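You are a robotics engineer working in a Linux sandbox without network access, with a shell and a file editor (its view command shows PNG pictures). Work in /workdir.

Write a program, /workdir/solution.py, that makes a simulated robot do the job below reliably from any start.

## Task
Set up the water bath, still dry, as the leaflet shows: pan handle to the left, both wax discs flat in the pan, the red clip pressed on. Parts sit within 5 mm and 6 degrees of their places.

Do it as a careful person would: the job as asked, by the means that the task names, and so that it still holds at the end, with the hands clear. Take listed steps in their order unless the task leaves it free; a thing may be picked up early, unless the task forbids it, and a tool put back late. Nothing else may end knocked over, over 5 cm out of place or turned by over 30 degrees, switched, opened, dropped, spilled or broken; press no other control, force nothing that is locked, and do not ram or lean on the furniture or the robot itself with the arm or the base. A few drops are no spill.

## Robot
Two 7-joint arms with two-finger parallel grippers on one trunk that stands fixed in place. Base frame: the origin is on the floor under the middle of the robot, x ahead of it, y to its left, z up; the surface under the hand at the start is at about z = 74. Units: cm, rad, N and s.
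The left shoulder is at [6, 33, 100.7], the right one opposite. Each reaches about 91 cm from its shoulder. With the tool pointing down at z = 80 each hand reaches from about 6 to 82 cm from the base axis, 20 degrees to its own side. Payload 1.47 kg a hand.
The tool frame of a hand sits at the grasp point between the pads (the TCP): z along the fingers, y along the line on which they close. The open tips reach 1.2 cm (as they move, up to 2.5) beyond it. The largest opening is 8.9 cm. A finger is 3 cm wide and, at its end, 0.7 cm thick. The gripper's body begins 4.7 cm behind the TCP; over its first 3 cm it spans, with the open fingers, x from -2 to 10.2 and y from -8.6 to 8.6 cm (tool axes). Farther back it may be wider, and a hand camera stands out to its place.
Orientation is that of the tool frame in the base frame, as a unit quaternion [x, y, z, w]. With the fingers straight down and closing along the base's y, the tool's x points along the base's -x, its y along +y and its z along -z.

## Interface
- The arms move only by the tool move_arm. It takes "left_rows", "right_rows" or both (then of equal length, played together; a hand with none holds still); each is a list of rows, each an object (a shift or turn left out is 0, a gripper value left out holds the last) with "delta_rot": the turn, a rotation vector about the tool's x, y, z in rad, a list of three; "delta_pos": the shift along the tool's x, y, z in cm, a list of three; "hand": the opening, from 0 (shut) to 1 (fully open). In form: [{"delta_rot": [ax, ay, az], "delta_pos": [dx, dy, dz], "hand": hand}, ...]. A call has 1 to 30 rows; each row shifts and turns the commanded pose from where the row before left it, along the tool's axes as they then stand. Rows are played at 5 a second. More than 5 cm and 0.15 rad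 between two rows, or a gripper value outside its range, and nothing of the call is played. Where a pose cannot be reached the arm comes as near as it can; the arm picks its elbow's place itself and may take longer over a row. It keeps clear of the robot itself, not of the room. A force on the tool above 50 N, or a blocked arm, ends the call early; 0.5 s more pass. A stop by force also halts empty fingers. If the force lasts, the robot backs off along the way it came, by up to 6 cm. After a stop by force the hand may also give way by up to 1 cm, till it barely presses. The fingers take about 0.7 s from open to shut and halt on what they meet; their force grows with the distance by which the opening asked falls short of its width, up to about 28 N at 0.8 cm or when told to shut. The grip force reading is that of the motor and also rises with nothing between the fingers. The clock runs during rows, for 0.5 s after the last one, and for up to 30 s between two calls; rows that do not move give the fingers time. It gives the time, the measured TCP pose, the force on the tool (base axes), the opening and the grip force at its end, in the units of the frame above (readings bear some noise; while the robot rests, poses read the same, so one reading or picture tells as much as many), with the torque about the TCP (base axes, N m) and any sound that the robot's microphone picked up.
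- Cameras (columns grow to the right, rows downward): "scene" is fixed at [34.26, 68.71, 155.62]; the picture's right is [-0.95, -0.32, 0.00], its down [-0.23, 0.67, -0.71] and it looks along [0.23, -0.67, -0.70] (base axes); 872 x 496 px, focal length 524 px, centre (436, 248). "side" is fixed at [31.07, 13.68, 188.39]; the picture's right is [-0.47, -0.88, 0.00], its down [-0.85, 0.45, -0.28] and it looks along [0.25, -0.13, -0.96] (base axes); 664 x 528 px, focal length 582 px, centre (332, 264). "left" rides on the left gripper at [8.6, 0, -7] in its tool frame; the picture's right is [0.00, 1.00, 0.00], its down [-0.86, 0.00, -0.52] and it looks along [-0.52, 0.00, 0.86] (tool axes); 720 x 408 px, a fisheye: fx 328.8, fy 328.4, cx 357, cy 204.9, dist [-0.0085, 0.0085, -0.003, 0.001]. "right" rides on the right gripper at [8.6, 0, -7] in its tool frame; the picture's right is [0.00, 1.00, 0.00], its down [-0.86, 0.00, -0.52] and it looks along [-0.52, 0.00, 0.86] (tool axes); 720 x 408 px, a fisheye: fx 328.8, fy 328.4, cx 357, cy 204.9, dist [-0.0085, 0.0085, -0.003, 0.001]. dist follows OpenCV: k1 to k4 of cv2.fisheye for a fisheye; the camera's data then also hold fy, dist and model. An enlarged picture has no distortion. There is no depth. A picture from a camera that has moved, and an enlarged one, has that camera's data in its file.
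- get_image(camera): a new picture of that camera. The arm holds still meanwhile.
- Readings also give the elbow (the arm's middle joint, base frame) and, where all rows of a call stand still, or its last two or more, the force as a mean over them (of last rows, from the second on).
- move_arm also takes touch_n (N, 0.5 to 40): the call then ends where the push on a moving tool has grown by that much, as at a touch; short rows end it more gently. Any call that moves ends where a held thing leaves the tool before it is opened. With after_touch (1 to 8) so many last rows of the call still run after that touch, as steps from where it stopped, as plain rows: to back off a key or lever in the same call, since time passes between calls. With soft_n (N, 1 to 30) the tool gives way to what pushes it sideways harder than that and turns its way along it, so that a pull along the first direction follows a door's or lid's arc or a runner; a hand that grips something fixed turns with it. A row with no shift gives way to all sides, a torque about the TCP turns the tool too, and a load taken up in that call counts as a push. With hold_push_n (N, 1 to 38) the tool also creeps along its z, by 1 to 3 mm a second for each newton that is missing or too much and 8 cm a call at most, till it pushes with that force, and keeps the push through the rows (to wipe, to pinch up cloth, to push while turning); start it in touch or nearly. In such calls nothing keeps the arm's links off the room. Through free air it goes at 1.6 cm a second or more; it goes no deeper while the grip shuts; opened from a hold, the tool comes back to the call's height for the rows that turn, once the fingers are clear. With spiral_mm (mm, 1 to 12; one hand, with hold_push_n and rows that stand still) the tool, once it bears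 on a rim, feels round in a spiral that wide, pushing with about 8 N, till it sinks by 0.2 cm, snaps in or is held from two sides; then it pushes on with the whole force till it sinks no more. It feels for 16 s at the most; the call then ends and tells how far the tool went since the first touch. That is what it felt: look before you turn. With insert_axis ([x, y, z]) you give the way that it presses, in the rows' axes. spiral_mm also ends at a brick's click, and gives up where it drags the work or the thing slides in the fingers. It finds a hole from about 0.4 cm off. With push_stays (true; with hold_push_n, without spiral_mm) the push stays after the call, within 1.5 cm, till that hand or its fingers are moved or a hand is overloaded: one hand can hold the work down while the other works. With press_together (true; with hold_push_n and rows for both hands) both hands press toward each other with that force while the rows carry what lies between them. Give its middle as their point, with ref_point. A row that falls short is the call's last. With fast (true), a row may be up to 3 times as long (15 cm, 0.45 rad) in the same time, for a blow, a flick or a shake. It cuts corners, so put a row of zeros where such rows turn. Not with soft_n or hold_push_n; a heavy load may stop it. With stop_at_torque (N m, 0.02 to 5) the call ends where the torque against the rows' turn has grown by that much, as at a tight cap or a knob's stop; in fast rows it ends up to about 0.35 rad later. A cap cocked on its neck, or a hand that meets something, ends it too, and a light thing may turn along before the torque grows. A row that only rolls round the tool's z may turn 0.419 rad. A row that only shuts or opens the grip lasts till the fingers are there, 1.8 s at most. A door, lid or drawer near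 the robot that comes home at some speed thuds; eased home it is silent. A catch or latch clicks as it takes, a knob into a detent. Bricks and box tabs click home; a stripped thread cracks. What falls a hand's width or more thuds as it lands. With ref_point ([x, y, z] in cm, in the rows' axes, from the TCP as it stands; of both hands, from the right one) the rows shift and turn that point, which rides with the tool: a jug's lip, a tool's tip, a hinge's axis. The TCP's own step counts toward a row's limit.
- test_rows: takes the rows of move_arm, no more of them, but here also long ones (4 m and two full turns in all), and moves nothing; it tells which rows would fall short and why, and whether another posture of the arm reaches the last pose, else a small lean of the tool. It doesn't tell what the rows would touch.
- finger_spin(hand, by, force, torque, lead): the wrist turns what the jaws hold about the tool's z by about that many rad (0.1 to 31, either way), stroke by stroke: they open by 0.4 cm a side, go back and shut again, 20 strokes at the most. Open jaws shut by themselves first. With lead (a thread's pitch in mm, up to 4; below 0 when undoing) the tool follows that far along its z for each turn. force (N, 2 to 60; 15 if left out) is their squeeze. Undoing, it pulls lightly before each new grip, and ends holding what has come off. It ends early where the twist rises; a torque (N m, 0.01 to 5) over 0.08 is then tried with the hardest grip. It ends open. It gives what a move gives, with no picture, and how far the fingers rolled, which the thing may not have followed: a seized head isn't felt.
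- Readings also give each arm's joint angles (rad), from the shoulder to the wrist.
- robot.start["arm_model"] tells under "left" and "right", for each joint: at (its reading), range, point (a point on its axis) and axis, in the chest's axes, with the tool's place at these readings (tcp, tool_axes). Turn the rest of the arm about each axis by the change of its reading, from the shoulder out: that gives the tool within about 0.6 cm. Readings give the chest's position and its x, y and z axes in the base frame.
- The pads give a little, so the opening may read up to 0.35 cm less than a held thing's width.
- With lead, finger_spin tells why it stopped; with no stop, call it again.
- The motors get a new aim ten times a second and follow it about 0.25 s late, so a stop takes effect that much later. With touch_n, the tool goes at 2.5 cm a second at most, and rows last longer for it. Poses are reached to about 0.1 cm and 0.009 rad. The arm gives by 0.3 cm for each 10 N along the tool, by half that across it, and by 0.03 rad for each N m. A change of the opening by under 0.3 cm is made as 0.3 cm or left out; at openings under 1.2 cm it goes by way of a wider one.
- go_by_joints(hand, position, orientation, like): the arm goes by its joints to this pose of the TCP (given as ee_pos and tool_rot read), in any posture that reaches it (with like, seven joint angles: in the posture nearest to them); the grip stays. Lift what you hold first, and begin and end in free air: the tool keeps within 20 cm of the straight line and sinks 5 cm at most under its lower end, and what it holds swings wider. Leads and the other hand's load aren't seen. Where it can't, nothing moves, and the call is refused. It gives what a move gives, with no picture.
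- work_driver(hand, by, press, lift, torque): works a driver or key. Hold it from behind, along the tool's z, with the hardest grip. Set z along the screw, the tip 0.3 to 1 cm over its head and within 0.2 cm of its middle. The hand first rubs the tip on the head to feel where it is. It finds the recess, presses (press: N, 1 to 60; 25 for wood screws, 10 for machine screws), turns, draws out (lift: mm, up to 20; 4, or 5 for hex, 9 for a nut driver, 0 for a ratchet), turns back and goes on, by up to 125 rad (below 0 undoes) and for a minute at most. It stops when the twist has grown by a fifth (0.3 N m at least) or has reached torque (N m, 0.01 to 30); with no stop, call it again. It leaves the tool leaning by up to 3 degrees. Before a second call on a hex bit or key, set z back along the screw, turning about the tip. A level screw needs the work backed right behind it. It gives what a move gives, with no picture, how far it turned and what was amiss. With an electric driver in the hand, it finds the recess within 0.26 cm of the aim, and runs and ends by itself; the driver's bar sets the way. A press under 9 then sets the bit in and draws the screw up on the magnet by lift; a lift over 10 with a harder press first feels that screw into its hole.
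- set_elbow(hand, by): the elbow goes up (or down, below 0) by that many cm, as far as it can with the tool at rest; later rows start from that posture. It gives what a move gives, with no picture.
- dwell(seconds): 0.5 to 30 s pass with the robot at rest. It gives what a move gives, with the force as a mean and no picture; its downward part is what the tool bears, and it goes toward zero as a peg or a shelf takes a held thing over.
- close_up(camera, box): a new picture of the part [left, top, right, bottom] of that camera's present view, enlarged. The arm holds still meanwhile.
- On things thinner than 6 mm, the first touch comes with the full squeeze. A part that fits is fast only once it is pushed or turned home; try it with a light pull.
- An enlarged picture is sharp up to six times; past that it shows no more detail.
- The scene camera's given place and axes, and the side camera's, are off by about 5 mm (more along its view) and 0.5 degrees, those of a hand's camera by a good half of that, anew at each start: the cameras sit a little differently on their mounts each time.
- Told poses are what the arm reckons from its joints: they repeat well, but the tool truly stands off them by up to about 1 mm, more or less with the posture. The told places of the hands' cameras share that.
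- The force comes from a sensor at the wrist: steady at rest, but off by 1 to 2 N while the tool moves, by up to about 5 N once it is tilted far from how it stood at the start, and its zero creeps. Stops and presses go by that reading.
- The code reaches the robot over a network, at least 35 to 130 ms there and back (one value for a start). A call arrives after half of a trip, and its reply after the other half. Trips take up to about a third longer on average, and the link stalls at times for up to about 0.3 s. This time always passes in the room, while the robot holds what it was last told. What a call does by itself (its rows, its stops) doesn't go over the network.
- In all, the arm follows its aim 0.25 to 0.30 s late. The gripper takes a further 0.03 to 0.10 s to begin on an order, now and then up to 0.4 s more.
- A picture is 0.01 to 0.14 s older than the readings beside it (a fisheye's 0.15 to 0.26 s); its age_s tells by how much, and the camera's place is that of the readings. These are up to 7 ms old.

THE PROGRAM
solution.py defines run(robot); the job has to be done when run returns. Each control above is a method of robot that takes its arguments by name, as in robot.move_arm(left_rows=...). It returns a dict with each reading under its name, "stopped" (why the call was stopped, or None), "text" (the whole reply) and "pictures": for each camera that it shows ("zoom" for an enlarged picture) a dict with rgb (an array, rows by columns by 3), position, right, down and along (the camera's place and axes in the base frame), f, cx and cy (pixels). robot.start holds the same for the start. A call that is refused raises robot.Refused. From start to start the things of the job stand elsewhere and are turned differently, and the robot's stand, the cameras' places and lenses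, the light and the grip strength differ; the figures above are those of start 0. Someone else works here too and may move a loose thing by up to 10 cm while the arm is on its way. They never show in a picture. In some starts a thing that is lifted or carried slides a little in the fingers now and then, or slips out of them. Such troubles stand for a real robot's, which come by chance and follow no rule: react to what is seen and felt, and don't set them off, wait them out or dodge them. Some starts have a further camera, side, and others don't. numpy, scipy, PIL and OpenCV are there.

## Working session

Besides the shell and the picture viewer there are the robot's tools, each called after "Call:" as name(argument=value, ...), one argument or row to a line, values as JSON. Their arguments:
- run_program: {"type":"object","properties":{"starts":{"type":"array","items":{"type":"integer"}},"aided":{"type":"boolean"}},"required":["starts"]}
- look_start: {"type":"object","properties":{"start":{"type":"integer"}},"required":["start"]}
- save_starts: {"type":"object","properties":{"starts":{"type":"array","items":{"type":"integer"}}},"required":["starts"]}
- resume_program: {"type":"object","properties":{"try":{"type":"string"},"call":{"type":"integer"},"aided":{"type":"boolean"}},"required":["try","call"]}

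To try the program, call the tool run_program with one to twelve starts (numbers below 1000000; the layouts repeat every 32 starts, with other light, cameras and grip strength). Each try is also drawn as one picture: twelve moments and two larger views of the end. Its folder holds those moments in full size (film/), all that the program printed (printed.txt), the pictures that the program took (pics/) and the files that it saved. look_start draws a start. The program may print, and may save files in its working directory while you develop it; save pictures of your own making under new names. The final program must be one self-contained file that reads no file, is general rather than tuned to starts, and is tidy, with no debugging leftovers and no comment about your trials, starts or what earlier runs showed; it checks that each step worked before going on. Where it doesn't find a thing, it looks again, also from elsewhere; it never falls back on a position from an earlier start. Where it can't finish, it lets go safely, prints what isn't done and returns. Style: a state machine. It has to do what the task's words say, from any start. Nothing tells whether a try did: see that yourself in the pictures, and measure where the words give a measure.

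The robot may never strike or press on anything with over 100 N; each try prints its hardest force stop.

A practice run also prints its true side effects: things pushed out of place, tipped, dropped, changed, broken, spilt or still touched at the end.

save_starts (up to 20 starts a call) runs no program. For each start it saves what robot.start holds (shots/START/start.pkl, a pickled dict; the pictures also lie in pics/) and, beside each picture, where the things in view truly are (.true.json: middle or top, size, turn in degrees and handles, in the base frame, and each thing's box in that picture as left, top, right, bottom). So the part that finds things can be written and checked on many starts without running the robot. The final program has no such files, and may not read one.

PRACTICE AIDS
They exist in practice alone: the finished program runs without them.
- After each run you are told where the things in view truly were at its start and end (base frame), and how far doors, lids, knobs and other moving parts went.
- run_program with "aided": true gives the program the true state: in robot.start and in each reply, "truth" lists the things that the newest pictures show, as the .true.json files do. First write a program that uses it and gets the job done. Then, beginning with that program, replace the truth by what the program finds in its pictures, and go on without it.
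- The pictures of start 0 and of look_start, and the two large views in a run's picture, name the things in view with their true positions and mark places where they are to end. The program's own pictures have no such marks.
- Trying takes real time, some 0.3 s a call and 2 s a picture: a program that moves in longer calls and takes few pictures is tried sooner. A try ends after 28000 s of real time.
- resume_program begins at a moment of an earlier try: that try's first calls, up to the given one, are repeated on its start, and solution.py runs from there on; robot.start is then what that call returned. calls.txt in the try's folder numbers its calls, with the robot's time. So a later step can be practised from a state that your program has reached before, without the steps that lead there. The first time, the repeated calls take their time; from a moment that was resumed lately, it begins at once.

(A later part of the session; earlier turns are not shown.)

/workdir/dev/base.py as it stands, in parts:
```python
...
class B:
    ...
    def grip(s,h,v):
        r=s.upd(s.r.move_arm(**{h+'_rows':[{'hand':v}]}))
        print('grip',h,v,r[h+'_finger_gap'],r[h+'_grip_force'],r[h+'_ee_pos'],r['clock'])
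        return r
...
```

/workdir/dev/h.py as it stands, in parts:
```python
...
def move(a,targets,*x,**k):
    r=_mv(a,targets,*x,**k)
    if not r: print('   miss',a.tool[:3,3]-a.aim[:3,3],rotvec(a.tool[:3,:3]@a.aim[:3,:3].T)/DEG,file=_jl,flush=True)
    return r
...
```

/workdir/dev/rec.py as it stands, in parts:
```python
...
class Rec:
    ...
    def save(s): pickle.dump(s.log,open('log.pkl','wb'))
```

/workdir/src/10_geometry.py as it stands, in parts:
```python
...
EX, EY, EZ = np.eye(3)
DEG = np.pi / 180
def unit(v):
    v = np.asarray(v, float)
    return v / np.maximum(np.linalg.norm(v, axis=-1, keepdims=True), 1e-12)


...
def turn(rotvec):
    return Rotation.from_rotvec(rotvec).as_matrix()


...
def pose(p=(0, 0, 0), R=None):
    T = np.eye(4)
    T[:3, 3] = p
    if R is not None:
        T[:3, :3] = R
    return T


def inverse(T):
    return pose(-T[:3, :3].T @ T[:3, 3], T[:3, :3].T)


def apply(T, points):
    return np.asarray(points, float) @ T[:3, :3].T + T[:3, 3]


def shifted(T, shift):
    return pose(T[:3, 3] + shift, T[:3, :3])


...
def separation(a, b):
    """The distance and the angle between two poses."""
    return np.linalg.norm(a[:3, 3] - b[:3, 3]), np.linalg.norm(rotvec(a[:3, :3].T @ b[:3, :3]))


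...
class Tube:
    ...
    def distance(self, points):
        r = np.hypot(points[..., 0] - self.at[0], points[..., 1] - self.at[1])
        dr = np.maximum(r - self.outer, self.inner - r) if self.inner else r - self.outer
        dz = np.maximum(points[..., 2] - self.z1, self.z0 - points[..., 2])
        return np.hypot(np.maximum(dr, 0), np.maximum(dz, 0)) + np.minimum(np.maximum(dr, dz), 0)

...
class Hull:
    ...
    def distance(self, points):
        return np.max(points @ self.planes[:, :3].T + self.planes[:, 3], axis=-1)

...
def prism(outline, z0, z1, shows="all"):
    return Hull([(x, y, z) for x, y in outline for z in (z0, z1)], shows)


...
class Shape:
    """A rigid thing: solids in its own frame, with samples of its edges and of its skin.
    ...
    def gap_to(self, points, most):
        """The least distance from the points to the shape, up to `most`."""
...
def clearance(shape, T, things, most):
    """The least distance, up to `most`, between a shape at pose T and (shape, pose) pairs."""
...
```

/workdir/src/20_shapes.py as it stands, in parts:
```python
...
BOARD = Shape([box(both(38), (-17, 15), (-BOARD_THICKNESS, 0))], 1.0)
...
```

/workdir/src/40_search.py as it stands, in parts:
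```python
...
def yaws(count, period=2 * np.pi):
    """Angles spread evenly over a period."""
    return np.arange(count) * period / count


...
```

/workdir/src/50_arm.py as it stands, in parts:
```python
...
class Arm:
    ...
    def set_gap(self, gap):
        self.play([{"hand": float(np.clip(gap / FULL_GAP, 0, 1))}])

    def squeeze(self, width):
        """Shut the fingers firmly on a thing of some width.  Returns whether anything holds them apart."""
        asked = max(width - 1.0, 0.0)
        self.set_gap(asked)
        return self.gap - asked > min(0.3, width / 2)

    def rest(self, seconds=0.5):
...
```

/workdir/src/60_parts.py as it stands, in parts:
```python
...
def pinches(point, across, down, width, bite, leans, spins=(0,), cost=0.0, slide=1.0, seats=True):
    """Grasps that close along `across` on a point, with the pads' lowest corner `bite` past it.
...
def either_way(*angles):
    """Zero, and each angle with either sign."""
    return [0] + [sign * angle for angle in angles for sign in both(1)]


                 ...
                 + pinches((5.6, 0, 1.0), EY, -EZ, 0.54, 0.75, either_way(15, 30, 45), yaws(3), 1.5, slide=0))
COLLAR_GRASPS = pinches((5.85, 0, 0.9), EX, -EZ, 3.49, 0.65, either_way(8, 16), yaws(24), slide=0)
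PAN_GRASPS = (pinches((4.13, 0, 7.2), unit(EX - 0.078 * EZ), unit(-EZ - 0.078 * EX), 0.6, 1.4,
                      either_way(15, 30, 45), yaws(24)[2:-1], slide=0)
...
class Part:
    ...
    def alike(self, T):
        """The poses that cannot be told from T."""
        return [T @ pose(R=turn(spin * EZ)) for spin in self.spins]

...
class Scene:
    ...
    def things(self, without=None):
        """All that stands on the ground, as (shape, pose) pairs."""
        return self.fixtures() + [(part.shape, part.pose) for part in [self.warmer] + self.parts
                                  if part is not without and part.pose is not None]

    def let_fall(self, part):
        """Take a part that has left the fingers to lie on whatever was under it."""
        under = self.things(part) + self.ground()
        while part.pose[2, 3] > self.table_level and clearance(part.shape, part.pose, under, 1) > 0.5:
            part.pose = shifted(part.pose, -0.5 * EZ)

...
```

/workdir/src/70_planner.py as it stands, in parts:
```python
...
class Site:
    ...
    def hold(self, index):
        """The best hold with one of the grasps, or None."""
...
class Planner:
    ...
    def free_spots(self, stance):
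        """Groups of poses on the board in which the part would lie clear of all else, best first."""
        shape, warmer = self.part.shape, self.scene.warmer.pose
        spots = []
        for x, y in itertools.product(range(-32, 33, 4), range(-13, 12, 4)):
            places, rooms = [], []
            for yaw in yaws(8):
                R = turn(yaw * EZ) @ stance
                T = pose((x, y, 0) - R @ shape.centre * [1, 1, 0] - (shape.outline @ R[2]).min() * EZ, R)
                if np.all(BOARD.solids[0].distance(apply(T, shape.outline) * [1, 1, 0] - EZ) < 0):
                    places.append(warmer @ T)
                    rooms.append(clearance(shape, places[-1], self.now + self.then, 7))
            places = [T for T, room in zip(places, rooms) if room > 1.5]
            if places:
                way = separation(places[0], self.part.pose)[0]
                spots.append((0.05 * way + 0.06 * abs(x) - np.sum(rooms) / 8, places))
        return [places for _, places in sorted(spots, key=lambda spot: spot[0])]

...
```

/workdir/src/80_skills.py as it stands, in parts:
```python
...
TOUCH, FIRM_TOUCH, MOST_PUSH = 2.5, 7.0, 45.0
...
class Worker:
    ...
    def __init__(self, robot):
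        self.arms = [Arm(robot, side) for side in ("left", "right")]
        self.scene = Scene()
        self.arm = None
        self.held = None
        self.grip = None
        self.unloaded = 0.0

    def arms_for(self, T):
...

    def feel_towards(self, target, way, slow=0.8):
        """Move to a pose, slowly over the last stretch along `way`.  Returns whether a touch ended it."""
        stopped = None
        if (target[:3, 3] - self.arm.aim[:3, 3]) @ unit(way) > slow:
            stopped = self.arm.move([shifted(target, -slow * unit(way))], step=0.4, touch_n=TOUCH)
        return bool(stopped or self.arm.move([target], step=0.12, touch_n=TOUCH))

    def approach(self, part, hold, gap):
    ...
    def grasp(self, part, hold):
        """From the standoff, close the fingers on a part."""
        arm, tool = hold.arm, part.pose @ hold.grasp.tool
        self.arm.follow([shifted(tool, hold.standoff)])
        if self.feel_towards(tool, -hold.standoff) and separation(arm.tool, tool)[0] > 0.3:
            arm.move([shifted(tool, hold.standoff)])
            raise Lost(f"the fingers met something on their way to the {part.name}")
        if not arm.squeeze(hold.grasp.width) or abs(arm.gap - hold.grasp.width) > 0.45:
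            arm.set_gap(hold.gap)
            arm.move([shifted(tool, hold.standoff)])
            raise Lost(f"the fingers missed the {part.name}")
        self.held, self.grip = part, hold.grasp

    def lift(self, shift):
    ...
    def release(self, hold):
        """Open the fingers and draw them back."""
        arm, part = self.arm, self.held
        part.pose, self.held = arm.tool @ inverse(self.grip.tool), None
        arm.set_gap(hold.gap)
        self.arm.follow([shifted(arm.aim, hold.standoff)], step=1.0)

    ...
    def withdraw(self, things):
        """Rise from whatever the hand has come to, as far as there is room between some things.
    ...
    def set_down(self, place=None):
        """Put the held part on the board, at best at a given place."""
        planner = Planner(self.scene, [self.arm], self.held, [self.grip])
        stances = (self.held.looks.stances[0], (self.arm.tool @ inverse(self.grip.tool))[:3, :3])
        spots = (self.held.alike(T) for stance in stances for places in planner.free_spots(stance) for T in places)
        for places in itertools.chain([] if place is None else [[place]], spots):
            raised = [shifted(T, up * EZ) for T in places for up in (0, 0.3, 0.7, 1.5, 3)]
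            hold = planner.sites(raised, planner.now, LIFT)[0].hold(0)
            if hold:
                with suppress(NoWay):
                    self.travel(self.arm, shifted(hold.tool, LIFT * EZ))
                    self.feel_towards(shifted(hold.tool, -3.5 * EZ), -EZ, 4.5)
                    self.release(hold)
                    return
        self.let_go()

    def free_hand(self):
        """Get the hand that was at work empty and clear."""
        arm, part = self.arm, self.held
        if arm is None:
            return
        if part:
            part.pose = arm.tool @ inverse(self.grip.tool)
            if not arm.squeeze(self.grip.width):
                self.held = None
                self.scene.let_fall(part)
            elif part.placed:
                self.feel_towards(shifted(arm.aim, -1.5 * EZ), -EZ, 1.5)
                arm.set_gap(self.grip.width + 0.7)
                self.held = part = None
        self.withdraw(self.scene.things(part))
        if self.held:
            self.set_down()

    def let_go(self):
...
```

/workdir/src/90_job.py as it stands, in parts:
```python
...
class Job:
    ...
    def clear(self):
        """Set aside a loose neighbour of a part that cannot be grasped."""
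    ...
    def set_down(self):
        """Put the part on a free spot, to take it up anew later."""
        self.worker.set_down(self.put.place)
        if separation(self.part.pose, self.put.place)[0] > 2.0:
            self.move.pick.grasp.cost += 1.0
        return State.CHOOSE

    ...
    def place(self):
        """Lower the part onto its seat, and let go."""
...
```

```bash
cd /workdir && for s in 192 197; do grep -B4 -A12 'pot is not seen' runs/059_start$s/dev.txt | cut -c1-190; ls runs/059_start$s/*meas_pot*; done; grep -B14 -A8 'sits badly' runs/057_start148/dev.txt | cut -c1-190; python3 - <<'E'
import glob
from PIL import Image
fs=[sorted(glob.glob(f'runs/059_start{s}/*meas_pot*'))[0] for s in (192,197)]+['runs/060_start24/pics/215_zoom.png','runs/060_start24/pics/218_zoom.png','runs/060_start24/pics/237_zoom.png','runs/060_start24/pics/240_zoom.png']
ims=[Image.open(f).convert('RGB').resize((520,520)) for f in fs]
o=Image.new('RGB',(1560,1040))
for k,i in enumerate(ims): o.paste(i,((k%3)*520,(k//3)*520))
o.save('tmp/a.png')
E
```

```text
  plan True 0.0 l w0.44 g2.0 c0.0 sl0 at[61.29 29.51 80.95] cam77 -> l w0.44 g1.1 c0.0 sl0 at[63.09 -0.03 86.7 ] cam0
#97 t209 w371 cpu60 PICK pot
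  #101 glance pot 0.75 [0.75] 180 d [-0.01 -0.04  0.   -0.   -0.    0.04] at [68.04 27.87 75.24] tilt 0.0 hd 166.7
  #108 measure_grip pot 0.19 [0.19] 146 d [0. 0. 0. 0. 0. 0.] at [68.07 27.85 79.8 ] tilt 1.8 hd 166.7
  !! Trouble('the pot is not seen in the fingers') [(array([ 0.47,  0.44, -0.46,  1.85,  0.24,  0.91,  1.24]), array([61.29, 29.46, 85.49]))]
#108 t224 w396 cpu61 RECOVER pot
   #110 move_arm stop: stopped in row 6 (left hand): the held thing left the tool; the commanded pose is now the measured one [] [-0.4  0.   0.2]
   #111 move_arm stop: stopped in row 20 (left hand): touch [] [-0.4  0.   0.3]
#113 t237 w423 cpu63 SURVEY pot
  leaf True cal [(np.True_, array([-0.  , -0.03, -0.01,  0.16,  0.25,  0.18])), (np.True_, array([ 0.08, -0.09, -0.5 ,  0.  , -0.07,  0.14]))] []
#133 t263 w459 cpu70 REVIEW pot
#133 t263 w459 cpu70 CHOOSE pot
#133 t263 w462 cpu72 CHECK pot
  #140 inspect pot 0.84 [0.82 0.86] 413 d [-0.08 -0.05  0.02  0.   -0.    0.84] at [66.02 28.27 75.25] tilt 0.0 hd 165.8
#140 t288 w484 cpu73 PLAN pot
  plan True 0.0 l w0.44 g2.0 c0.0 sl0 at[59.08 28.17 80.97] cam91 -> l w0.44 g1.1 c0.0 sl0 at[61.29 -0.27 86.7 ] cam15
#140 t288 w485 cpu74 PICK pot
runs/059_start192/v108_meas_pot.jpg
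runs/059_start192/v150_meas_pot.jpg
runs/059_start192/v153_meas_pot.jpg
runs/059_start192/v159_meas_pot.jpg
  plan True 0.0 l w0.44 g2.0 c0.0 sl0 at[68.18 43.31 80.86] cam-119 -> l w0.44 g1.1 c0.0 sl0 at[58.17 -1.9  86.74] cam-45
#46 t90 w166 cpu25 PICK pot
  #49 glance pot 0.61 [0.61] 191 d [-0.    0.02  0.   -0.   -0.    0.25] at [74.23 39.94 75.15] tilt 0.0 hd 16.0
  #56 measure_grip pot 0.25 [0.25] 155 d [0. 0. 0. 0. 0. 0.] at [74.24 39.97 79.54] tilt 2.3 hd 16.1
  !! Trouble('the pot is not seen in the fingers') [(array([-0.3 ,  0.66,  0.18,  1.45, -0.13,  1.04, -2.16]), array([68.15, 43.31, 85.37]))]
#56 t103 w191 cpu25 RECOVER pot
   #58 move_arm stop: stopped in row 8 (left hand): the held thing left the tool; the commanded pose is now the measured one [] [ 0.4  0.  -0.3]
   #62 move_arm stop: stopped in row 8 (left hand): touch [] [ 0.3 -0.1  0.5]
#64 t127 w233 cpu27 SURVEY pot
  leaf True cal [(np.True_, array([ 0.1 , -0.29,  0.18,  0.14, -0.15,  0.24])), (np.True_, array([-0.32, -0.27,  0.26,  0.22, -0.31, -0.01]))] []
#83 t151 w274 cpu34 REVIEW pot
#83 t151 w274 cpu34 CHOOSE pot
#83 t151 w279 cpu37 CHECK pot
  #91 inspect pot 0.83 [0.89 0.77] 411 d [-0.09  0.13 -0.39  0.58  0.3  -0.01] at [70.31 42.77 74.88] tilt 8.7 hd -168.7
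#91 t177 w304 cpu38 PLAN pot
  plan True 0.0 l w0.44 g2.0 c0.0 sl9 at[63.49 42.27 80.73] cam102 -> l w0.44 g1.1 c0.0 sl0 at[63.07  9.95 86.74] cam0
#91 t177 w304 cpu38 PICK pot
runs/059_start197/v056_meas_pot.jpg
runs/059_start197/v103_meas_pot.jpg
runs/059_start197/v106_meas_pot.jpg
runs/059_start197/v112_meas_pot.jpg
  #137 inspect trivet 0.82 [0.81 0.83] 577 d [ 0.06 -0.04  0.06  0.21  0.27 -0.17] at [63.15 12.83 81.53] tilt 0.0 hd 29.6
  err [0.14 0.04 0.06] [0.14 0.24]
#137 t250 w490 cpu43 CHOOSE trivet
#137 t250 w490 cpu43 CHECK collar
  #145 inspect collar 0.83 [0.81 0.85] 543 d [-0.02 -0.    0.08  0.    0.   -0.08] at [ 69.08 -15.57  75.41] tilt 0.0 hd 89.9
#145 t272 w513 cpu44 PLAN collar
  plan True 0.2 r w3.49 g5.1 c0.0 sl8 at[ 63.23 -15.83  78.23] cam90 -> r w3.49 g4.2 c0.1 sl8 at[57.26 12.72 89.14] cam90
#145 t272 w513 cpu45 PICK collar
  #148 glance collar 0.71 [0.71] 246 d [-0.02 -0.   -0.    0.    0.    0.01] at [ 69.06 -15.57  75.41] tilt 0.0 hd 89.9
  #155 measure_grip collar 0.86 [0.86] 203 d [ -0.26  -0.45  -0.2   -6.82  11.69 -10.8 ] at [ 68.94 -17.68  78.82] tilt 14.2 hd 80.7
#155 t287 w537 cpu45 CARRY collar
  #158 measure_grip collar 0.71 [0.71] 202 d [-0.05 -0.01  0.02 -0.23  0.16 -0.22] at [63.09 12.94 88.8 ] tilt 0.6 hd 89.8
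#161 t295 w553 cpu46 PLACE collar
  #164 measure_grip collar 0.72 [0.72] 201 d [-0.01 -0.01  0.   -0.12  0.18 -0.12] at [63.21 12.99 87.3 ] tilt 0.3 hd 89.7
  !! Trouble('the collar sits badly in the fingers') [(array([ 0.37,  0.61,  0.39,  1.55, -0.01,  0.71, -1.09]), array([56.89, 12.44, 90.21]))]
#164 t300 w562 cpu47 RECOVER collar
   #170 move_arm stop: stopped in row 13 (right hand): touch [] [-0.1  0.2  0. ]
#172 t318 w595 cpu48 SURVEY collar
  leaf True cal [(np.True_, array([ 0.39,  0.07, -0.3 , -0.13, -0.22,  0.11])), (np.True_, array([ 0.01,  0.05,  0.09,  0.39,  0.14, -0.31]))] []
#191 t344 w629 cpu53 REVIEW collar
  #199 inspect pot 0.86 [0.91 0.82] 410 d [ 0.   -0.04  0.01  0.   -0.    0.03] at [63.16 12.93 81.01] tilt 0.0 hd 89.8
  #207 inspect trivet 0.82 [0.83 0.81] 587 d [ 0.   -0.01  0.    0.    0.    0.07] at [63.15 12.82 81.53] tilt 0.0 hd 29.7
#207 t374 w660 cpu55 CHOOSE collar
```

View /workdir/tmp/a.png

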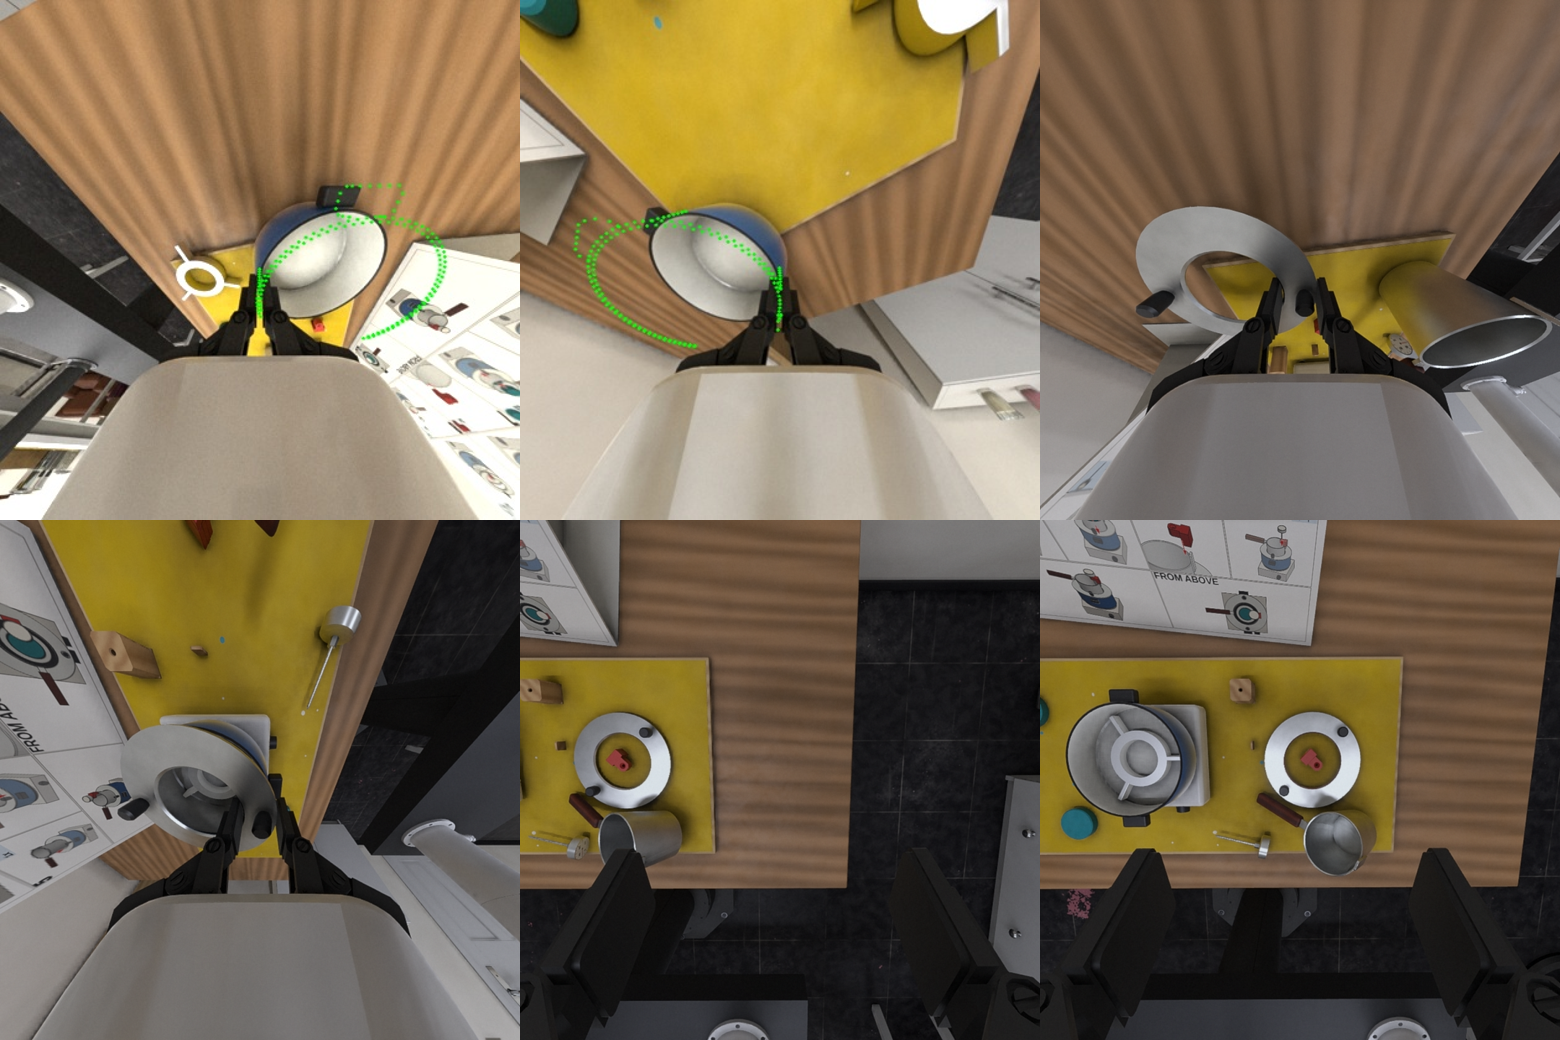

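```bash
cd /workdir && cat src/10_geometry.py
```

```text
# ---------------------------------------------------------------------------------------------
# Poses and solids
# ---------------------------------------------------------------------------------------------

EX, EY, EZ = np.eye(3)
DEG = np.pi / 180


def unit(v):
    v = np.asarray(v, float)
    return v / np.maximum(np.linalg.norm(v, axis=-1, keepdims=True), 1e-12)


def wrap(angle, period=2 * np.pi):
    return (angle + period / 2) % period - period / 2


def turn(rotvec):
    return Rotation.from_rotvec(rotvec).as_matrix()


def rotvec(R):
    return Rotation.from_matrix(R).as_rotvec()


def turn_onto(a, b):
    """The smallest rotation that takes direction a to direction b."""
    axis = np.cross(a, b)
    if np.linalg.norm(axis) < 1e-9:
        axis = np.cross(a, EX if abs(a[0]) < 0.9 else EY)
    return turn(unit(axis) * angle_between(a, b))


def angle_between(a, b):
    return np.arccos(np.clip(np.sum(unit(a) * unit(b), axis=-1), -1, 1))


def pose(p=(0, 0, 0), R=None):
    T = np.eye(4)
    T[:3, 3] = p
    if R is not None:
        T[:3, :3] = R
    return T


def inverse(T):
    return pose(-T[:3, :3].T @ T[:3, 3], T[:3, :3].T)


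def apply(T, points):
    return np.asarray(points, float) @ T[:3, :3].T + T[:3, 3]


def shifted(T, shift):
    return pose(T[:3, 3] + shift, T[:3, :3])


def nudged(T, step, about):
    """T shifted by step[:3] and turned by step[3:] about a point."""
    R = turn(step[3:])
    return pose(about + step[:3] + R @ (T[:3, 3] - about), R @ T[:3, :3])


def blend(a, b, share):
    return pose(a[:3, 3] + share * (b[:3, 3] - a[:3, 3]),
                a[:3, :3] @ turn(share * rotvec(a[:3, :3].T @ b[:3, :3])))


def separation(a, b):
    """The distance and the angle between two poses."""
    return np.linalg.norm(a[:3, 3] - b[:3, 3]), np.linalg.norm(rotvec(a[:3, :3].T @ b[:3, :3]))


def tilt(T):
    return angle_between(T[:3, 2], EZ)


def levelled(T, centre):
    """T turned about a point of its own frame till its z stands upright."""
    return nudged(T, np.concatenate([np.zeros(3), rotvec(turn_onto(T[:3, 2], EZ))]), apply(T, centre))


def ring_points(count):
    a = np.arange(count) * 2 * np.pi / count
    return np.stack([np.cos(a), np.sin(a), 0 * a], axis=1)


def edge_rows(points, tangent, face_a, face_b, crease):
    """Edge samples as rows: point, tangent, the normals of both faces, and whether the edge
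    shows where it is no outline."""
    columns = [np.broadcast_to(c, np.shape(points)) for c in (points, tangent, face_a, face_b)]
    return np.hstack(columns + [np.full((len(points), 1), float(crease))])


def line_points(a, b, spacing):
    count = max(1, int(np.linalg.norm(b - a) / spacing + 0.37))
    return a + np.outer((np.arange(count) + 0.5) / count, b - a)


class Tube:
    """A hollow or full cylinder along z.  `rims` names the circles that show as edges: outer
    (o) or inner (i), top (t) or bottom (b)."""

    def __init__(self, inner, outer, z0, z1, at=(0, 0), rims="ot ob it ib", sides=True):
        self.inner, self.outer, self.z0, self.z1 = inner, outer, z0, z1
        self.at = np.array([at[0], at[1], 0.0])
        self.rims, self.sides = rims.split(), sides

    def edges(self, spacing):
        """Samples of the rims, and of the side, where that may be the outline."""
        rows = []
        for rim in self.rims:
            radius, side = (self.outer, 1) if rim[0] == "o" else (self.inner, -1)
            z, face = (self.z1, EZ) if rim[1] == "t" else (self.z0, -EZ)
            if radius > 0:
                out = ring_points(max(12, int(2 * np.pi * radius / spacing + 0.37)))
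                rows.append(edge_rows(self.at + radius * out + z * EZ, np.cross(EZ, out),
                                      face, side * out, True))
        if self.sides:
            half = turn(EZ * np.pi / 64)
            for out in ring_points(64):
                foot = self.at + self.outer * out
                line = line_points(foot + self.z0 * EZ, foot + self.z1 * EZ, spacing)
                rows.append(edge_rows(line, EZ, half @ out, half.T @ out, False))
        return rows

    def distance(self, points):
        r = np.hypot(points[..., 0] - self.at[0], points[..., 1] - self.at[1])
        dr = np.maximum(r - self.outer, self.inner - r) if self.inner else r - self.outer
        dz = np.maximum(points[..., 2] - self.z1, self.z0 - points[..., 2])
        return np.hypot(np.maximum(dr, 0), np.maximum(dz, 0)) + np.minimum(np.maximum(dr, dz), 0)

    def blocks(self, points, eye, grow):
        """Which of the lines from the points to the eye pass through the solid."""
        start, way = points - self.at, eye - points
        dz = np.where(np.abs(way[:, 2]) < 1e-9, 1e-9, way[:, 2])
        ta, tb = (self.z0 - grow - start[:, 2]) / dz, (self.z1 + grow - start[:, 2]) / dz
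        a = np.sum(way[:, :2] ** 2, axis=1) + 1e-12
        mid = -np.sum(way[:, :2] * start[:, :2], axis=1) / a
        miss = np.sum((start[:, :2] + mid[:, None] * way[:, :2]) ** 2, axis=1)
        half = np.sqrt(np.maximum((self.outer + grow) ** 2 - miss, 0) / a)
        near = np.maximum(np.maximum(np.minimum(ta, tb), mid - half), 0)
        far = np.minimum(np.minimum(np.maximum(ta, tb), mid + half), 1)
        if not self.inner:
            return near < far
        half = np.sqrt(np.maximum((self.inner - grow) ** 2 - miss, 0) / a)
        return (near < far) & ((near < mid - half) | (far > mid + half))

    def outline(self):
        ring = self.at + self.outer * ring_points(24)
        return np.vstack([ring + self.z0 * EZ, ring + self.z1 * EZ])

    def skin(self, spacing):
        spacing = min(spacing, 0.8)
        levels = np.linspace(self.z0, self.z1, int((self.z1 - self.z0) / spacing) + 2)
        radii = np.linspace(self.inner, self.outer, int((self.outer - self.inner) / spacing) + 2)
        circles = [(self.outer, z) for z in levels]
        circles += [(r, z) for r in radii[:-1] for z in (self.z0, self.z1)]
        return np.vstack([self.at + r * ring_points(int(2 * np.pi * r / spacing) + 4) + z * EZ
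                          for r, z in circles])


class Hull:
    """The convex hull of some corners.  `shows` is "all", "outline" or "none"."""

    def __init__(self, corners, shows="all"):
        self.hull = ConvexHull(np.asarray(corners, float))
        self.planes = np.unique(np.round(self.hull.equations, 6), axis=0)
        self.shows = shows

    def _lines(self):
        """The hull's edges: their ends, and the normals of the faces that meet there."""
        hull = self.hull
        for i, (triangle, neighbours) in enumerate(zip(hull.simplices, hull.neighbors)):
            for k, j in enumerate(neighbours):
                na, nb = hull.equations[i, :3], hull.equations[j, :3]
                if i < j and na @ nb < 0.9999:
                    ends = sorted(np.delete(triangle, k))
                    yield ends, na, nb

    def edges(self, spacing):
        rows = []
        if self.shows != "none":
            for ends, na, nb in sorted(self._lines(), key=lambda line: line[0]):
                a, b = self.hull.points[ends]
                if np.linalg.norm(b - a) > spacing / 2:
                    rows.append(edge_rows(line_points(a, b, spacing), unit(b - a), na, nb,
                                          self.shows == "all" and na @ nb < 0.6))
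        return rows

    def distance(self, points):
        return np.max(points @ self.planes[:, :3].T + self.planes[:, 3], axis=-1)

    def blocks(self, points, eye, grow):
        height = points @ self.planes[:, :3].T + self.planes[:, 3] - grow
        rate = (eye - points) @ self.planes[:, :3].T
        t = -height / np.where(np.abs(rate) < 1e-9, 1e-9, rate)
        leaving = rate > -1e-9
        near = np.maximum(np.where(leaving, 0, t).max(axis=1), 0)
        far = np.minimum(np.where(leaving, t, 1).min(axis=1), 1)
        return near < far

    def outline(self):
        return self.hull.points[self.hull.vertices]

    def skin(self, spacing):
        points = [self.outline()]
        points += [line_points(*self.hull.points[ends], spacing) for ends, _, _ in self._lines()]
        for a, b, c in self.hull.points[self.hull.simplices]:
            n = int(np.sqrt(np.linalg.norm(np.cross(b - a, c - a))) / spacing) + 1
            points += [[a + (b - a) * i / n + (c - a) * j / n]
                       for i in range(1, n) for j in range(1, n - i + 1)]
        return np.vstack(points)


def box_corners(x, y, z):
    return np.array(list(itertools.product(x, y, z)), float)


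def box(x, y, z, shows="all", bevel=0.0, yaw=0.0):
    """A box between pairs of limits, its edges cut back by `bevel`, turned about z."""
    if bevel:
        limits = np.sort([x, y, z], axis=1)
        inset = limits + [bevel, -bevel]
        corners = np.vstack([box_corners(*[limits[k] if k == axis else inset[k] for k in range(3)])
                             for axis in range(3)])
    else:
        corners = box_corners(x, y, z)
    return Hull(corners @ turn(EZ * yaw).T, shows)


def prism(outline, z0, z1, shows="all"):
    return Hull([(x, y, z) for x, y in outline for z in (z0, z1)], shows)


def cone(first, second, count):
    """A smooth solid between two circles, each given by its radius and height."""
    return Hull(np.vstack([radius * ring_points(count) + z * EZ for radius, z in (first, second)]), "outline")


def both(value):
    """A value with either sign."""
    return -value, value


class Shape:
    """A rigid thing: solids in its own frame, with samples of its edges and of its skin.
    `marks` add edges but no matter."""

    def __init__(self, solids, spacing=0.4, marks=()):
        self.solids, self.spacing, self.marks = list(solids), spacing, list(marks)
        outlines = [solid.outline() for solid in self.solids]
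        self.bounds = [(o.min(axis=0), o.max(axis=0)) for o in outlines]
        self.outline = np.vstack(outlines)
        self.centre = (self.outline.min(axis=0) + self.outline.max(axis=0)) / 2
        self.radius = np.linalg.norm(self.outline - self.centre, axis=1).max()

    @cached_property
    def edges(self):
        return np.vstack([rows for solid in self.solids + self.marks
                          for rows in solid.edges(self.spacing)])

    @cached_property
    def skin(self):
        return np.vstack([solid.skin(np.clip(np.linalg.norm(high - low) / 12, 0.4, 2.5))
                          for solid, (low, high) in zip(self.solids, self.bounds)])

    def gap_to(self, points, most):
        """The least distance from the points to the shape, up to `most`."""
        points = points[np.sum((points - self.centre) ** 2, axis=1) < (self.radius + most) ** 2]
        for solid, (low, high) in zip(self.solids, self.bounds):
            near = points[np.all((points > low - abs(most)) & (points < high + abs(most)), axis=1)]
            if len(near):
                most = min(most, solid.distance(near).min())
        return most

    def blocks(self, points, eye, grow):
        way = eye - points
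        along = np.sum((self.centre - points) * way, axis=1) / np.sum(way ** 2, axis=1)
        nearest = points + np.clip(along, 0, 1)[:, None] * way
        near = np.linalg.norm(nearest - self.centre, axis=1) < self.radius + grow
        hidden = np.zeros(len(points), bool)
        if near.any():
            hidden[near] = np.any([s.blocks(points[near], eye, grow) for s in self.solids], axis=0)
        return hidden


def clearance(shape, T, things, most):
    """The least distance, up to `most`, between a shape at pose T and (shape, pose) pairs."""
    centre, least = apply(T, shape.centre), most
    for other, place in things:
        if np.linalg.norm(apply(place, other.centre) - centre) < shape.radius + other.radius + least:
            relative = inverse(place) @ T
            gap = other.gap_to(apply(relative, shape.skin), max(least, 1.0))
            if gap < 1.0 and other.radius < 20:
                gap = shape.gap_to(apply(inverse(relative), other.skin), gap)
            least = min(least, gap)
    return least
```

```bash
cd /workdir && for s in 192:101:113 197:50:64 180:153:165; do IFS=: read a b c <<< $s; awk -v b=$b -v c=$c '$1+0>=b && $1+0<=c {print $1,$2,$3,$4,$5,"gap",$20,"F",$21,$22,$23}' runs/059_start$a/joints.txt; echo; done; cat dev/off.py | head -40; cat dev/ed.py
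```

```text
102 left 61.28 29.4 85.47 gap 2.04 F -0.3 0.2 0.2
103 left 61.28 29.37 81.79 gap 2.04 F 0.0 -0.1 0.6
104 left 61.3 29.4 80.97 gap 2.04 F -0.3 0.0 0.3
105 left 61.28 29.43 80.96 gap 0.48 F -0.9 0.7 0.3
106 left 61.3 29.45 85.5 gap 0.53 F -0.6 -0.5 -1.3
109 left 61.29 29.46 85.49 gap 0.53 F -0.6 -0.5 -0.9
110 left 61.23 29.44 90.02 gap 0.0 F -0.4 0.0 0.2
111 left 61.28 29.46 82.89 gap 0.0 F -0.4 0.0 0.3
112 left 61.36 29.4 82.99 gap 1.36 F 1.9 -0.8 1.9
113 left 61.21 29.43 92.89 gap 1.41 F -0.5 -0.1 0.0

50 left 68.17 43.27 85.37 gap 2.03 F 0.3 -0.1 0.0
51 left 68.16 43.3 81.64 gap 2.03 F 0.4 -0.1 0.1
52 left 68.21 43.35 80.85 gap 2.03 F 0.3 -0.2 0.1
53 left 68.18 43.33 80.87 gap 0.4 F 0.0 -0.3 0.1
54 left 68.17 43.32 85.27 gap 0.4 F 0.7 0.0 -2.4
57 left 68.14 43.31 85.37 gap 0.4 F 0.3 0.1 -1.5
58 left 68.2 43.29 92.06 gap 0.0 F 0.4 0.0 -0.3
59 left 70.04 24.06 85.46 gap 0.0 F 0.4 -0.2 0.2
60 left 70.06 24.13 81.92 gap 0.0 F 0.2 -0.3 0.4
61 left 70.12 24.12 78.43 gap 0.0 F 0.4 -0.1 0.1
62 left 70.12 24.11 77.7 gap 0.0 F 0.3 -0.1 0.5
63 left 70.14 24.18 77.78 gap 1.08 F 0.7 1.3 1.7
64 left 70.06 24.12 83.72 gap 1.08 F 0.4 -0.1 -0.4

153 right 63.23 -16.41 82.57 gap 5.05 F 0.1 -0.1 0.4
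154 right 63.2 -15.91 78.93 gap 5.05 F -0.2 -0.1 0.2
155 right 63.21 -15.8 78.12 gap 5.05 F -0.3 0.0 0.3
156 right 63.22 -15.81 78.17 gap 3.4 F -0.2 -0.5 0.9
157 right 63.17 -16.44 82.55 gap 3.05 F 0.1 0.0 -0.7
160 right 63.17 -16.44 82.54 gap 3.05 F 0.1 0.1 -0.8
161 right 63.19 -16.4 92.6 gap 3.05 F -0.2 -0.3 -1.1
162 right 64.27 -15.29 82.76 gap 3.05 F -0.1 0.0 -0.4
163 right 64.26 -15.31 80.79 gap 3.05 F -0.4 0.2 -0.8
164 right 64.27 -15.31 80.85 gap 4.2 F -0.2 0.1 0.0
165 right 64.2 -15.91 85.29 gap 4.2 F -0.3 0.0 -0.1

from lib import *
from types import SimpleNamespace as NS
_h=open('/workdir/dev/h.py').read()
exec(_h[_h.index('def snap'):_h.index('def staged')])
def load_job(f):
    d=pickle.load(open(f,'rb')); job=Job(NS(start=d['start'],Refused=Exception)); restore(job,d)
    for a in job.worker.arms:
        q=a.chain.solve([a.aim])[0][0]
        a.reading=dict(a.reading,**{a.side+'_ee_pos':a.aim[:3,3],a.side+'_tool_rot':Rotation.from_matrix(a.aim[:3,:3]).as_quat(),a.side+'_joint angles':q})
    return job
def load_views(f):
    d=pickle.load(open(f,'rb'))
    d['V']=[View(v,v['camera'],[(fingers_shape(d['gap']),v['tool'])]) for v in d['views']]
    return d
def pic_views(run,names,job,gap=8.88):
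    out=[]
    for n in names:
        j=json.load(open(f'{run}/pics/{n:03d}_zoom.json')); j['rgb']=cv2.imread(f'{run}/pics/{n:03d}_zoom.png')[:,:,::-1].copy()
        T=told(j); tool=T@inverse(CAMERA_MOUNT)
        arm=job.worker.arms[0 if j.get('side',None)=='left' or (j.get('side') is None and n in LEFTS) else 1]
        out.append(View(j,T@arm.camera_error,[(fingers_shape(gap),tool)]))
    return out
LEFTS=set()
import os
os.chdir('/workdir')
def sub(f,a,b):
    import glob
    f=glob.glob(f'src/{f}*.py')[0] if f.isdigit() else f
    s=open(f).read(); assert s.count(a)==1,(f,a,s.count(a)); open(f,'w').write(s.replace(a,b))
```

```bash
cd /workdir && python3 - <<'E'
import sys; sys.path.insert(0,'dev'); from ed import sub
sub('50','''        return self.gap - asked > min(0.3, width / 2)
''','''        return self.gap > asked + 0.1
''')
sub('50','''"""Shut the fingers firmly on a thing of some width.  Returns whether anything holds them apart."""''',
'''"""Close the fingers firmly on a thing of some width.  Returns whether anything holds them apart."""''')
sub('70','''        """Groups of poses on the board in which the part would lie clear of all else, best first."""
        shape, warmer = self.part.shape, self.scene.warmer.pose
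        spots = []
        for x, y in itertools.product(range(-32, 33, 4), range(-13, 12, 4)):
            places, rooms = [], []
            for yaw in yaws(8):
                R = turn(yaw * EZ) @ stance
                T = pose((x, y, 0) - R @ shape.centre * [1, 1, 0] - (shape.outline @ R[2]).min() * EZ, R)
                if np.all(BOARD.solids[0].distance(apply(T, shape.outline) * [1, 1, 0] - EZ) < 0):
                    places.append(warmer @ T)
                    rooms.append(clearance(shape, places[-1], self.now + self.then, 7))
            places = [T for T, room in zip(places, rooms) if room > 1.5]
''','''        """Groups of poses on the board in which the part would have nothing close beside it, within
        it or over it; best first."""
        shape, warmer = self.part.shape, self.scene.warmer.pose
        lying = pose(-stance @ shape.centre * [1, 1, 0] - (shape.outline @ stance[2]).min() * EZ, stance)
        column = Shape([prism(apply(lying, shape.outline)[:, :2], 0, 10, "none")])
        skins = np.vstack([apply(inverse(warmer) @ T, other.skin) for other, T in self.now + self.then])
        spots = []
        for x, y in itertools.product(range(-32, 33, 4), range(-13, 12, 4)):
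            frames = [pose((x, y, 0), turn(yaw * EZ)) for yaw in yaws(8)]
            frames = [T for T in frames if BOARD.solids[0].distance(apply(T, column.outline) * [1, 1, 0] - EZ).max() < 0]
            rooms = [column.gap_to(apply(inverse(T), skins), 7) for T in frames]
            places = [warmer @ T @ lying for T, room in zip(frames, rooms) if room > 1.5]
''')
sub('80','''        self.grip = None
        self.unloaded''','''        self.grip = None
        self.source = None
        self.unloaded''')
sub('80','''    def feel_towards(self, target, way, slow=0.8):
        """Move to a pose, slowly over the last stretch along `way`.  Returns whether a touch ended it."""
        stopped = None
        if (target[:3, 3] - self.arm.aim[:3, 3]) @ unit(way) > slow:
            stopped = self.arm.move([shifted(target, -slow * unit(way))], step=0.4, touch_n=TOUCH)
        return bool(stopped or self.arm.move([target], step=0.12, touch_n=TOUCH))
''','''    def feel_towards(self, target, way, slow=0.8, force=TOUCH):
        """Move to a pose, slowly over the last stretch along `way`.  Returns whether a touch ended it."""
        stopped = None
        if (target[:3, 3] - self.arm.aim[:3, 3]) @ unit(way) > slow:
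            stopped = self.arm.move([shifted(target, -slow * unit(way))], step=0.4, touch_n=force)
        return bool(stopped or self.arm.move([target], step=0.12, touch_n=force))
''')
sub('80','''        self.held, self.grip = part, hold.grasp
''','''        self.held, self.grip, self.source = part, hold.grasp, replace(hold, place=part.pose)
''')
sub('80','''        """Put the held part on the board, at best at a given place."""''','''        """Put the held part at a given place if it can be, else on a free spot, else where it came from."""''')
sub('80','''        for places in itertools.chain([] if place is None else [[place]], spots):''',
'''        for places in itertools.chain([] if place is None else [[place]], spots, [self.held.alike(self.source.place)]):''')
sub('80','''    def free_hand(self):
        """Get the hand that was at work empty and clear."""
        arm, part = self.arm, self.held
        if arm is None:
            return
        if part:
            part.pose = arm.tool @ inverse(self.grip.tool)
            if not arm.squeeze(self.grip.width):
                self.held = None
                self.scene.let_fall(part)
            elif part.placed:
                self.feel_towards(shifted(arm.aim, -1.5 * EZ), -EZ, 1.5)
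                arm.set_gap(self.grip.width + 0.7)
                self.held = part = None
        self.withdraw(self.scene.things(part))
        if self.held:
            self.set_down()
''','''    def put_back(self):
        """If the held part has only just been lifted, lower it to where it was, which also levels
        one that sags, and let go."""
        arm, part, source = self.arm, self.held, self.source
        aside = np.linalg.norm(np.cross((arm.tool - source.tool)[:3, 3], unit(source.standoff)))
        if part.placed:
            self.feel_towards(shifted(arm.aim, -1.5 * EZ), -EZ, 1.5)
            arm.set_gap(self.grip.width + 0.7)
            self.held = None
        elif aside < 2 and separation(arm.tool, source.tool)[1] < 10 * DEG:
            self.feel_towards(source.tool, -source.standoff, 2.5, FIRM_TOUCH)
            if separation(arm.tool, source.tool)[0] < 2.5:
                self.release(source)
                part.pose = source.place

    def still_holds(self):
        """Whether the held part is still in the fingers, if only by an edge.  It is taken to have
        fallen only once they have shut on nothing."""
        arm, part = self.arm, self.held
        if part:
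            part.pose = arm.tool @ inverse(self.grip.tool)
            by_its_width = arm.gap > self.grip.width - 1.1 and arm.squeeze(self.grip.width)
            if not (by_its_width or arm.squeeze(0)):
                self.held = None
                self.scene.let_fall(part)
        return self.held is not None

    def free_hand(self):
        """Get the hand that was at work empty and clear."""
        if self.arm is None:
            return
        part = self.held
        if self.still_holds():
            self.put_back()
            part = self.held
        self.withdraw(self.scene.things(part))
        if self.still_holds():
            self.set_down()
''')
sub('60','''COLLAR_GRASPS = pinches((5.85, 0, 0.9), EX, -EZ, 3.49, 0.65, either_way(8, 16), yaws(24), slide=0)
''','''COLLAR_GRASPS = (pinches((0, 6.4, 2.72), EY, -EZ, 1.56, 1.4, either_way(8, 16), yaws(2), slide=0)
                 + pinches((5.85, 0, 0.9), EX, -EZ, 3.49, 0.65, either_way(8, 16), yaws(24), 3.0, slide=0))
''')
E
awk 'length>120' src/*.py; grep -n "source" src/*.py | grep -v sources | head -30; cat dev/s.py
```

```text
            frames = [T for T in frames if BOARD.solids[0].distance(apply(T, column.outline) * [1, 1, 0] - EZ).max() < 0]
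src/70_planner.py:124:        indices = np.arange(len(source.grasps))
src/70_planner.py:125:        bounds = source.least_costs(indices) + [grasp.cost for grasp in source.grasps]
src/70_planner.py:127:        options += [(bound, index, source, target)
src/70_planner.py:130:    for bound, index, source, target in sorted(options, key=lambda option: option[0]):
src/70_planner.py:133:        pick = source.hold(index)
src/80_skills.py:34:        self.source = None
src/80_skills.py:278:        self.held, self.grip, self.source = part, hold.grasp, replace(hold, place=part.pose)
src/80_skills.py:385:        for places in itertools.chain([] if place is None else [[place]], spots, [self.held.alike(self.source.place)]):
src/80_skills.py:399:        arm, part, source = self.arm, self.held, self.source
src/80_skills.py:400:        aside = np.linalg.norm(np.cross((arm.tool - source.tool)[:3, 3], unit(source.standoff)))
src/80_skills.py:405:        elif aside < 2 and separation(arm.tool, source.tool)[1] < 10 * DEG:
src/80_skills.py:406:            self.feel_towards(source.tool, -source.standoff, 2.5, FIRM_TOUCH)
src/80_skills.py:407:            if separation(arm.tool, source.tool)[0] < 2.5:
src/80_skills.py:408:                self.release(source)
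src/80_skills.py:409:                part.pose = source.place
# short digest of dev.txt:  s.py RUN [RUN..]
import sys,glob,re
for pat in sys.argv[1:]:
  for f in sorted(glob.glob(f'/workdir/runs/{pat}*/dev.txt'),key=lambda f:int(re.search(r'start(\d+)',f)[1])):
    out=[]; name=''
    for l in open(f):
        l=l.rstrip()
        if l.startswith('#'):
            w=l.split(); name=' '.join(w[5:])[:5].strip()
            if w[4] in('RECOVER','ADJUST','NUDGE'): out.append(f'{w[0]}{w[4][:3]}')
        elif l.startswith('  err'):
            v=re.findall(r'\[([^\]]*)\]',l)[1].split(); out.append(f'{name}:{float(v[0]):.2f}/{float(v[1]):.1f}')
        elif l.startswith('  plan False'): out.append(f'via({name})')
        elif l.startswith('  !!'): out.append('!!'+l[5:].split(' [(')[0][:110])
        elif l.startswith('  leaf'):
            if 'leaf False' in l or 'False_' in l or not l.endswith('[]'): out.append('SURVEY?'+l[:13]+l[l.rindex('['):])
        elif l.startswith('  *'): out.append(l[3:])
        elif l.startswith('end'): out.append(l)
        elif 'Traceback' in l: out.append('CRASH')
    print(f.split('/')[-2],' '.join(out))
```

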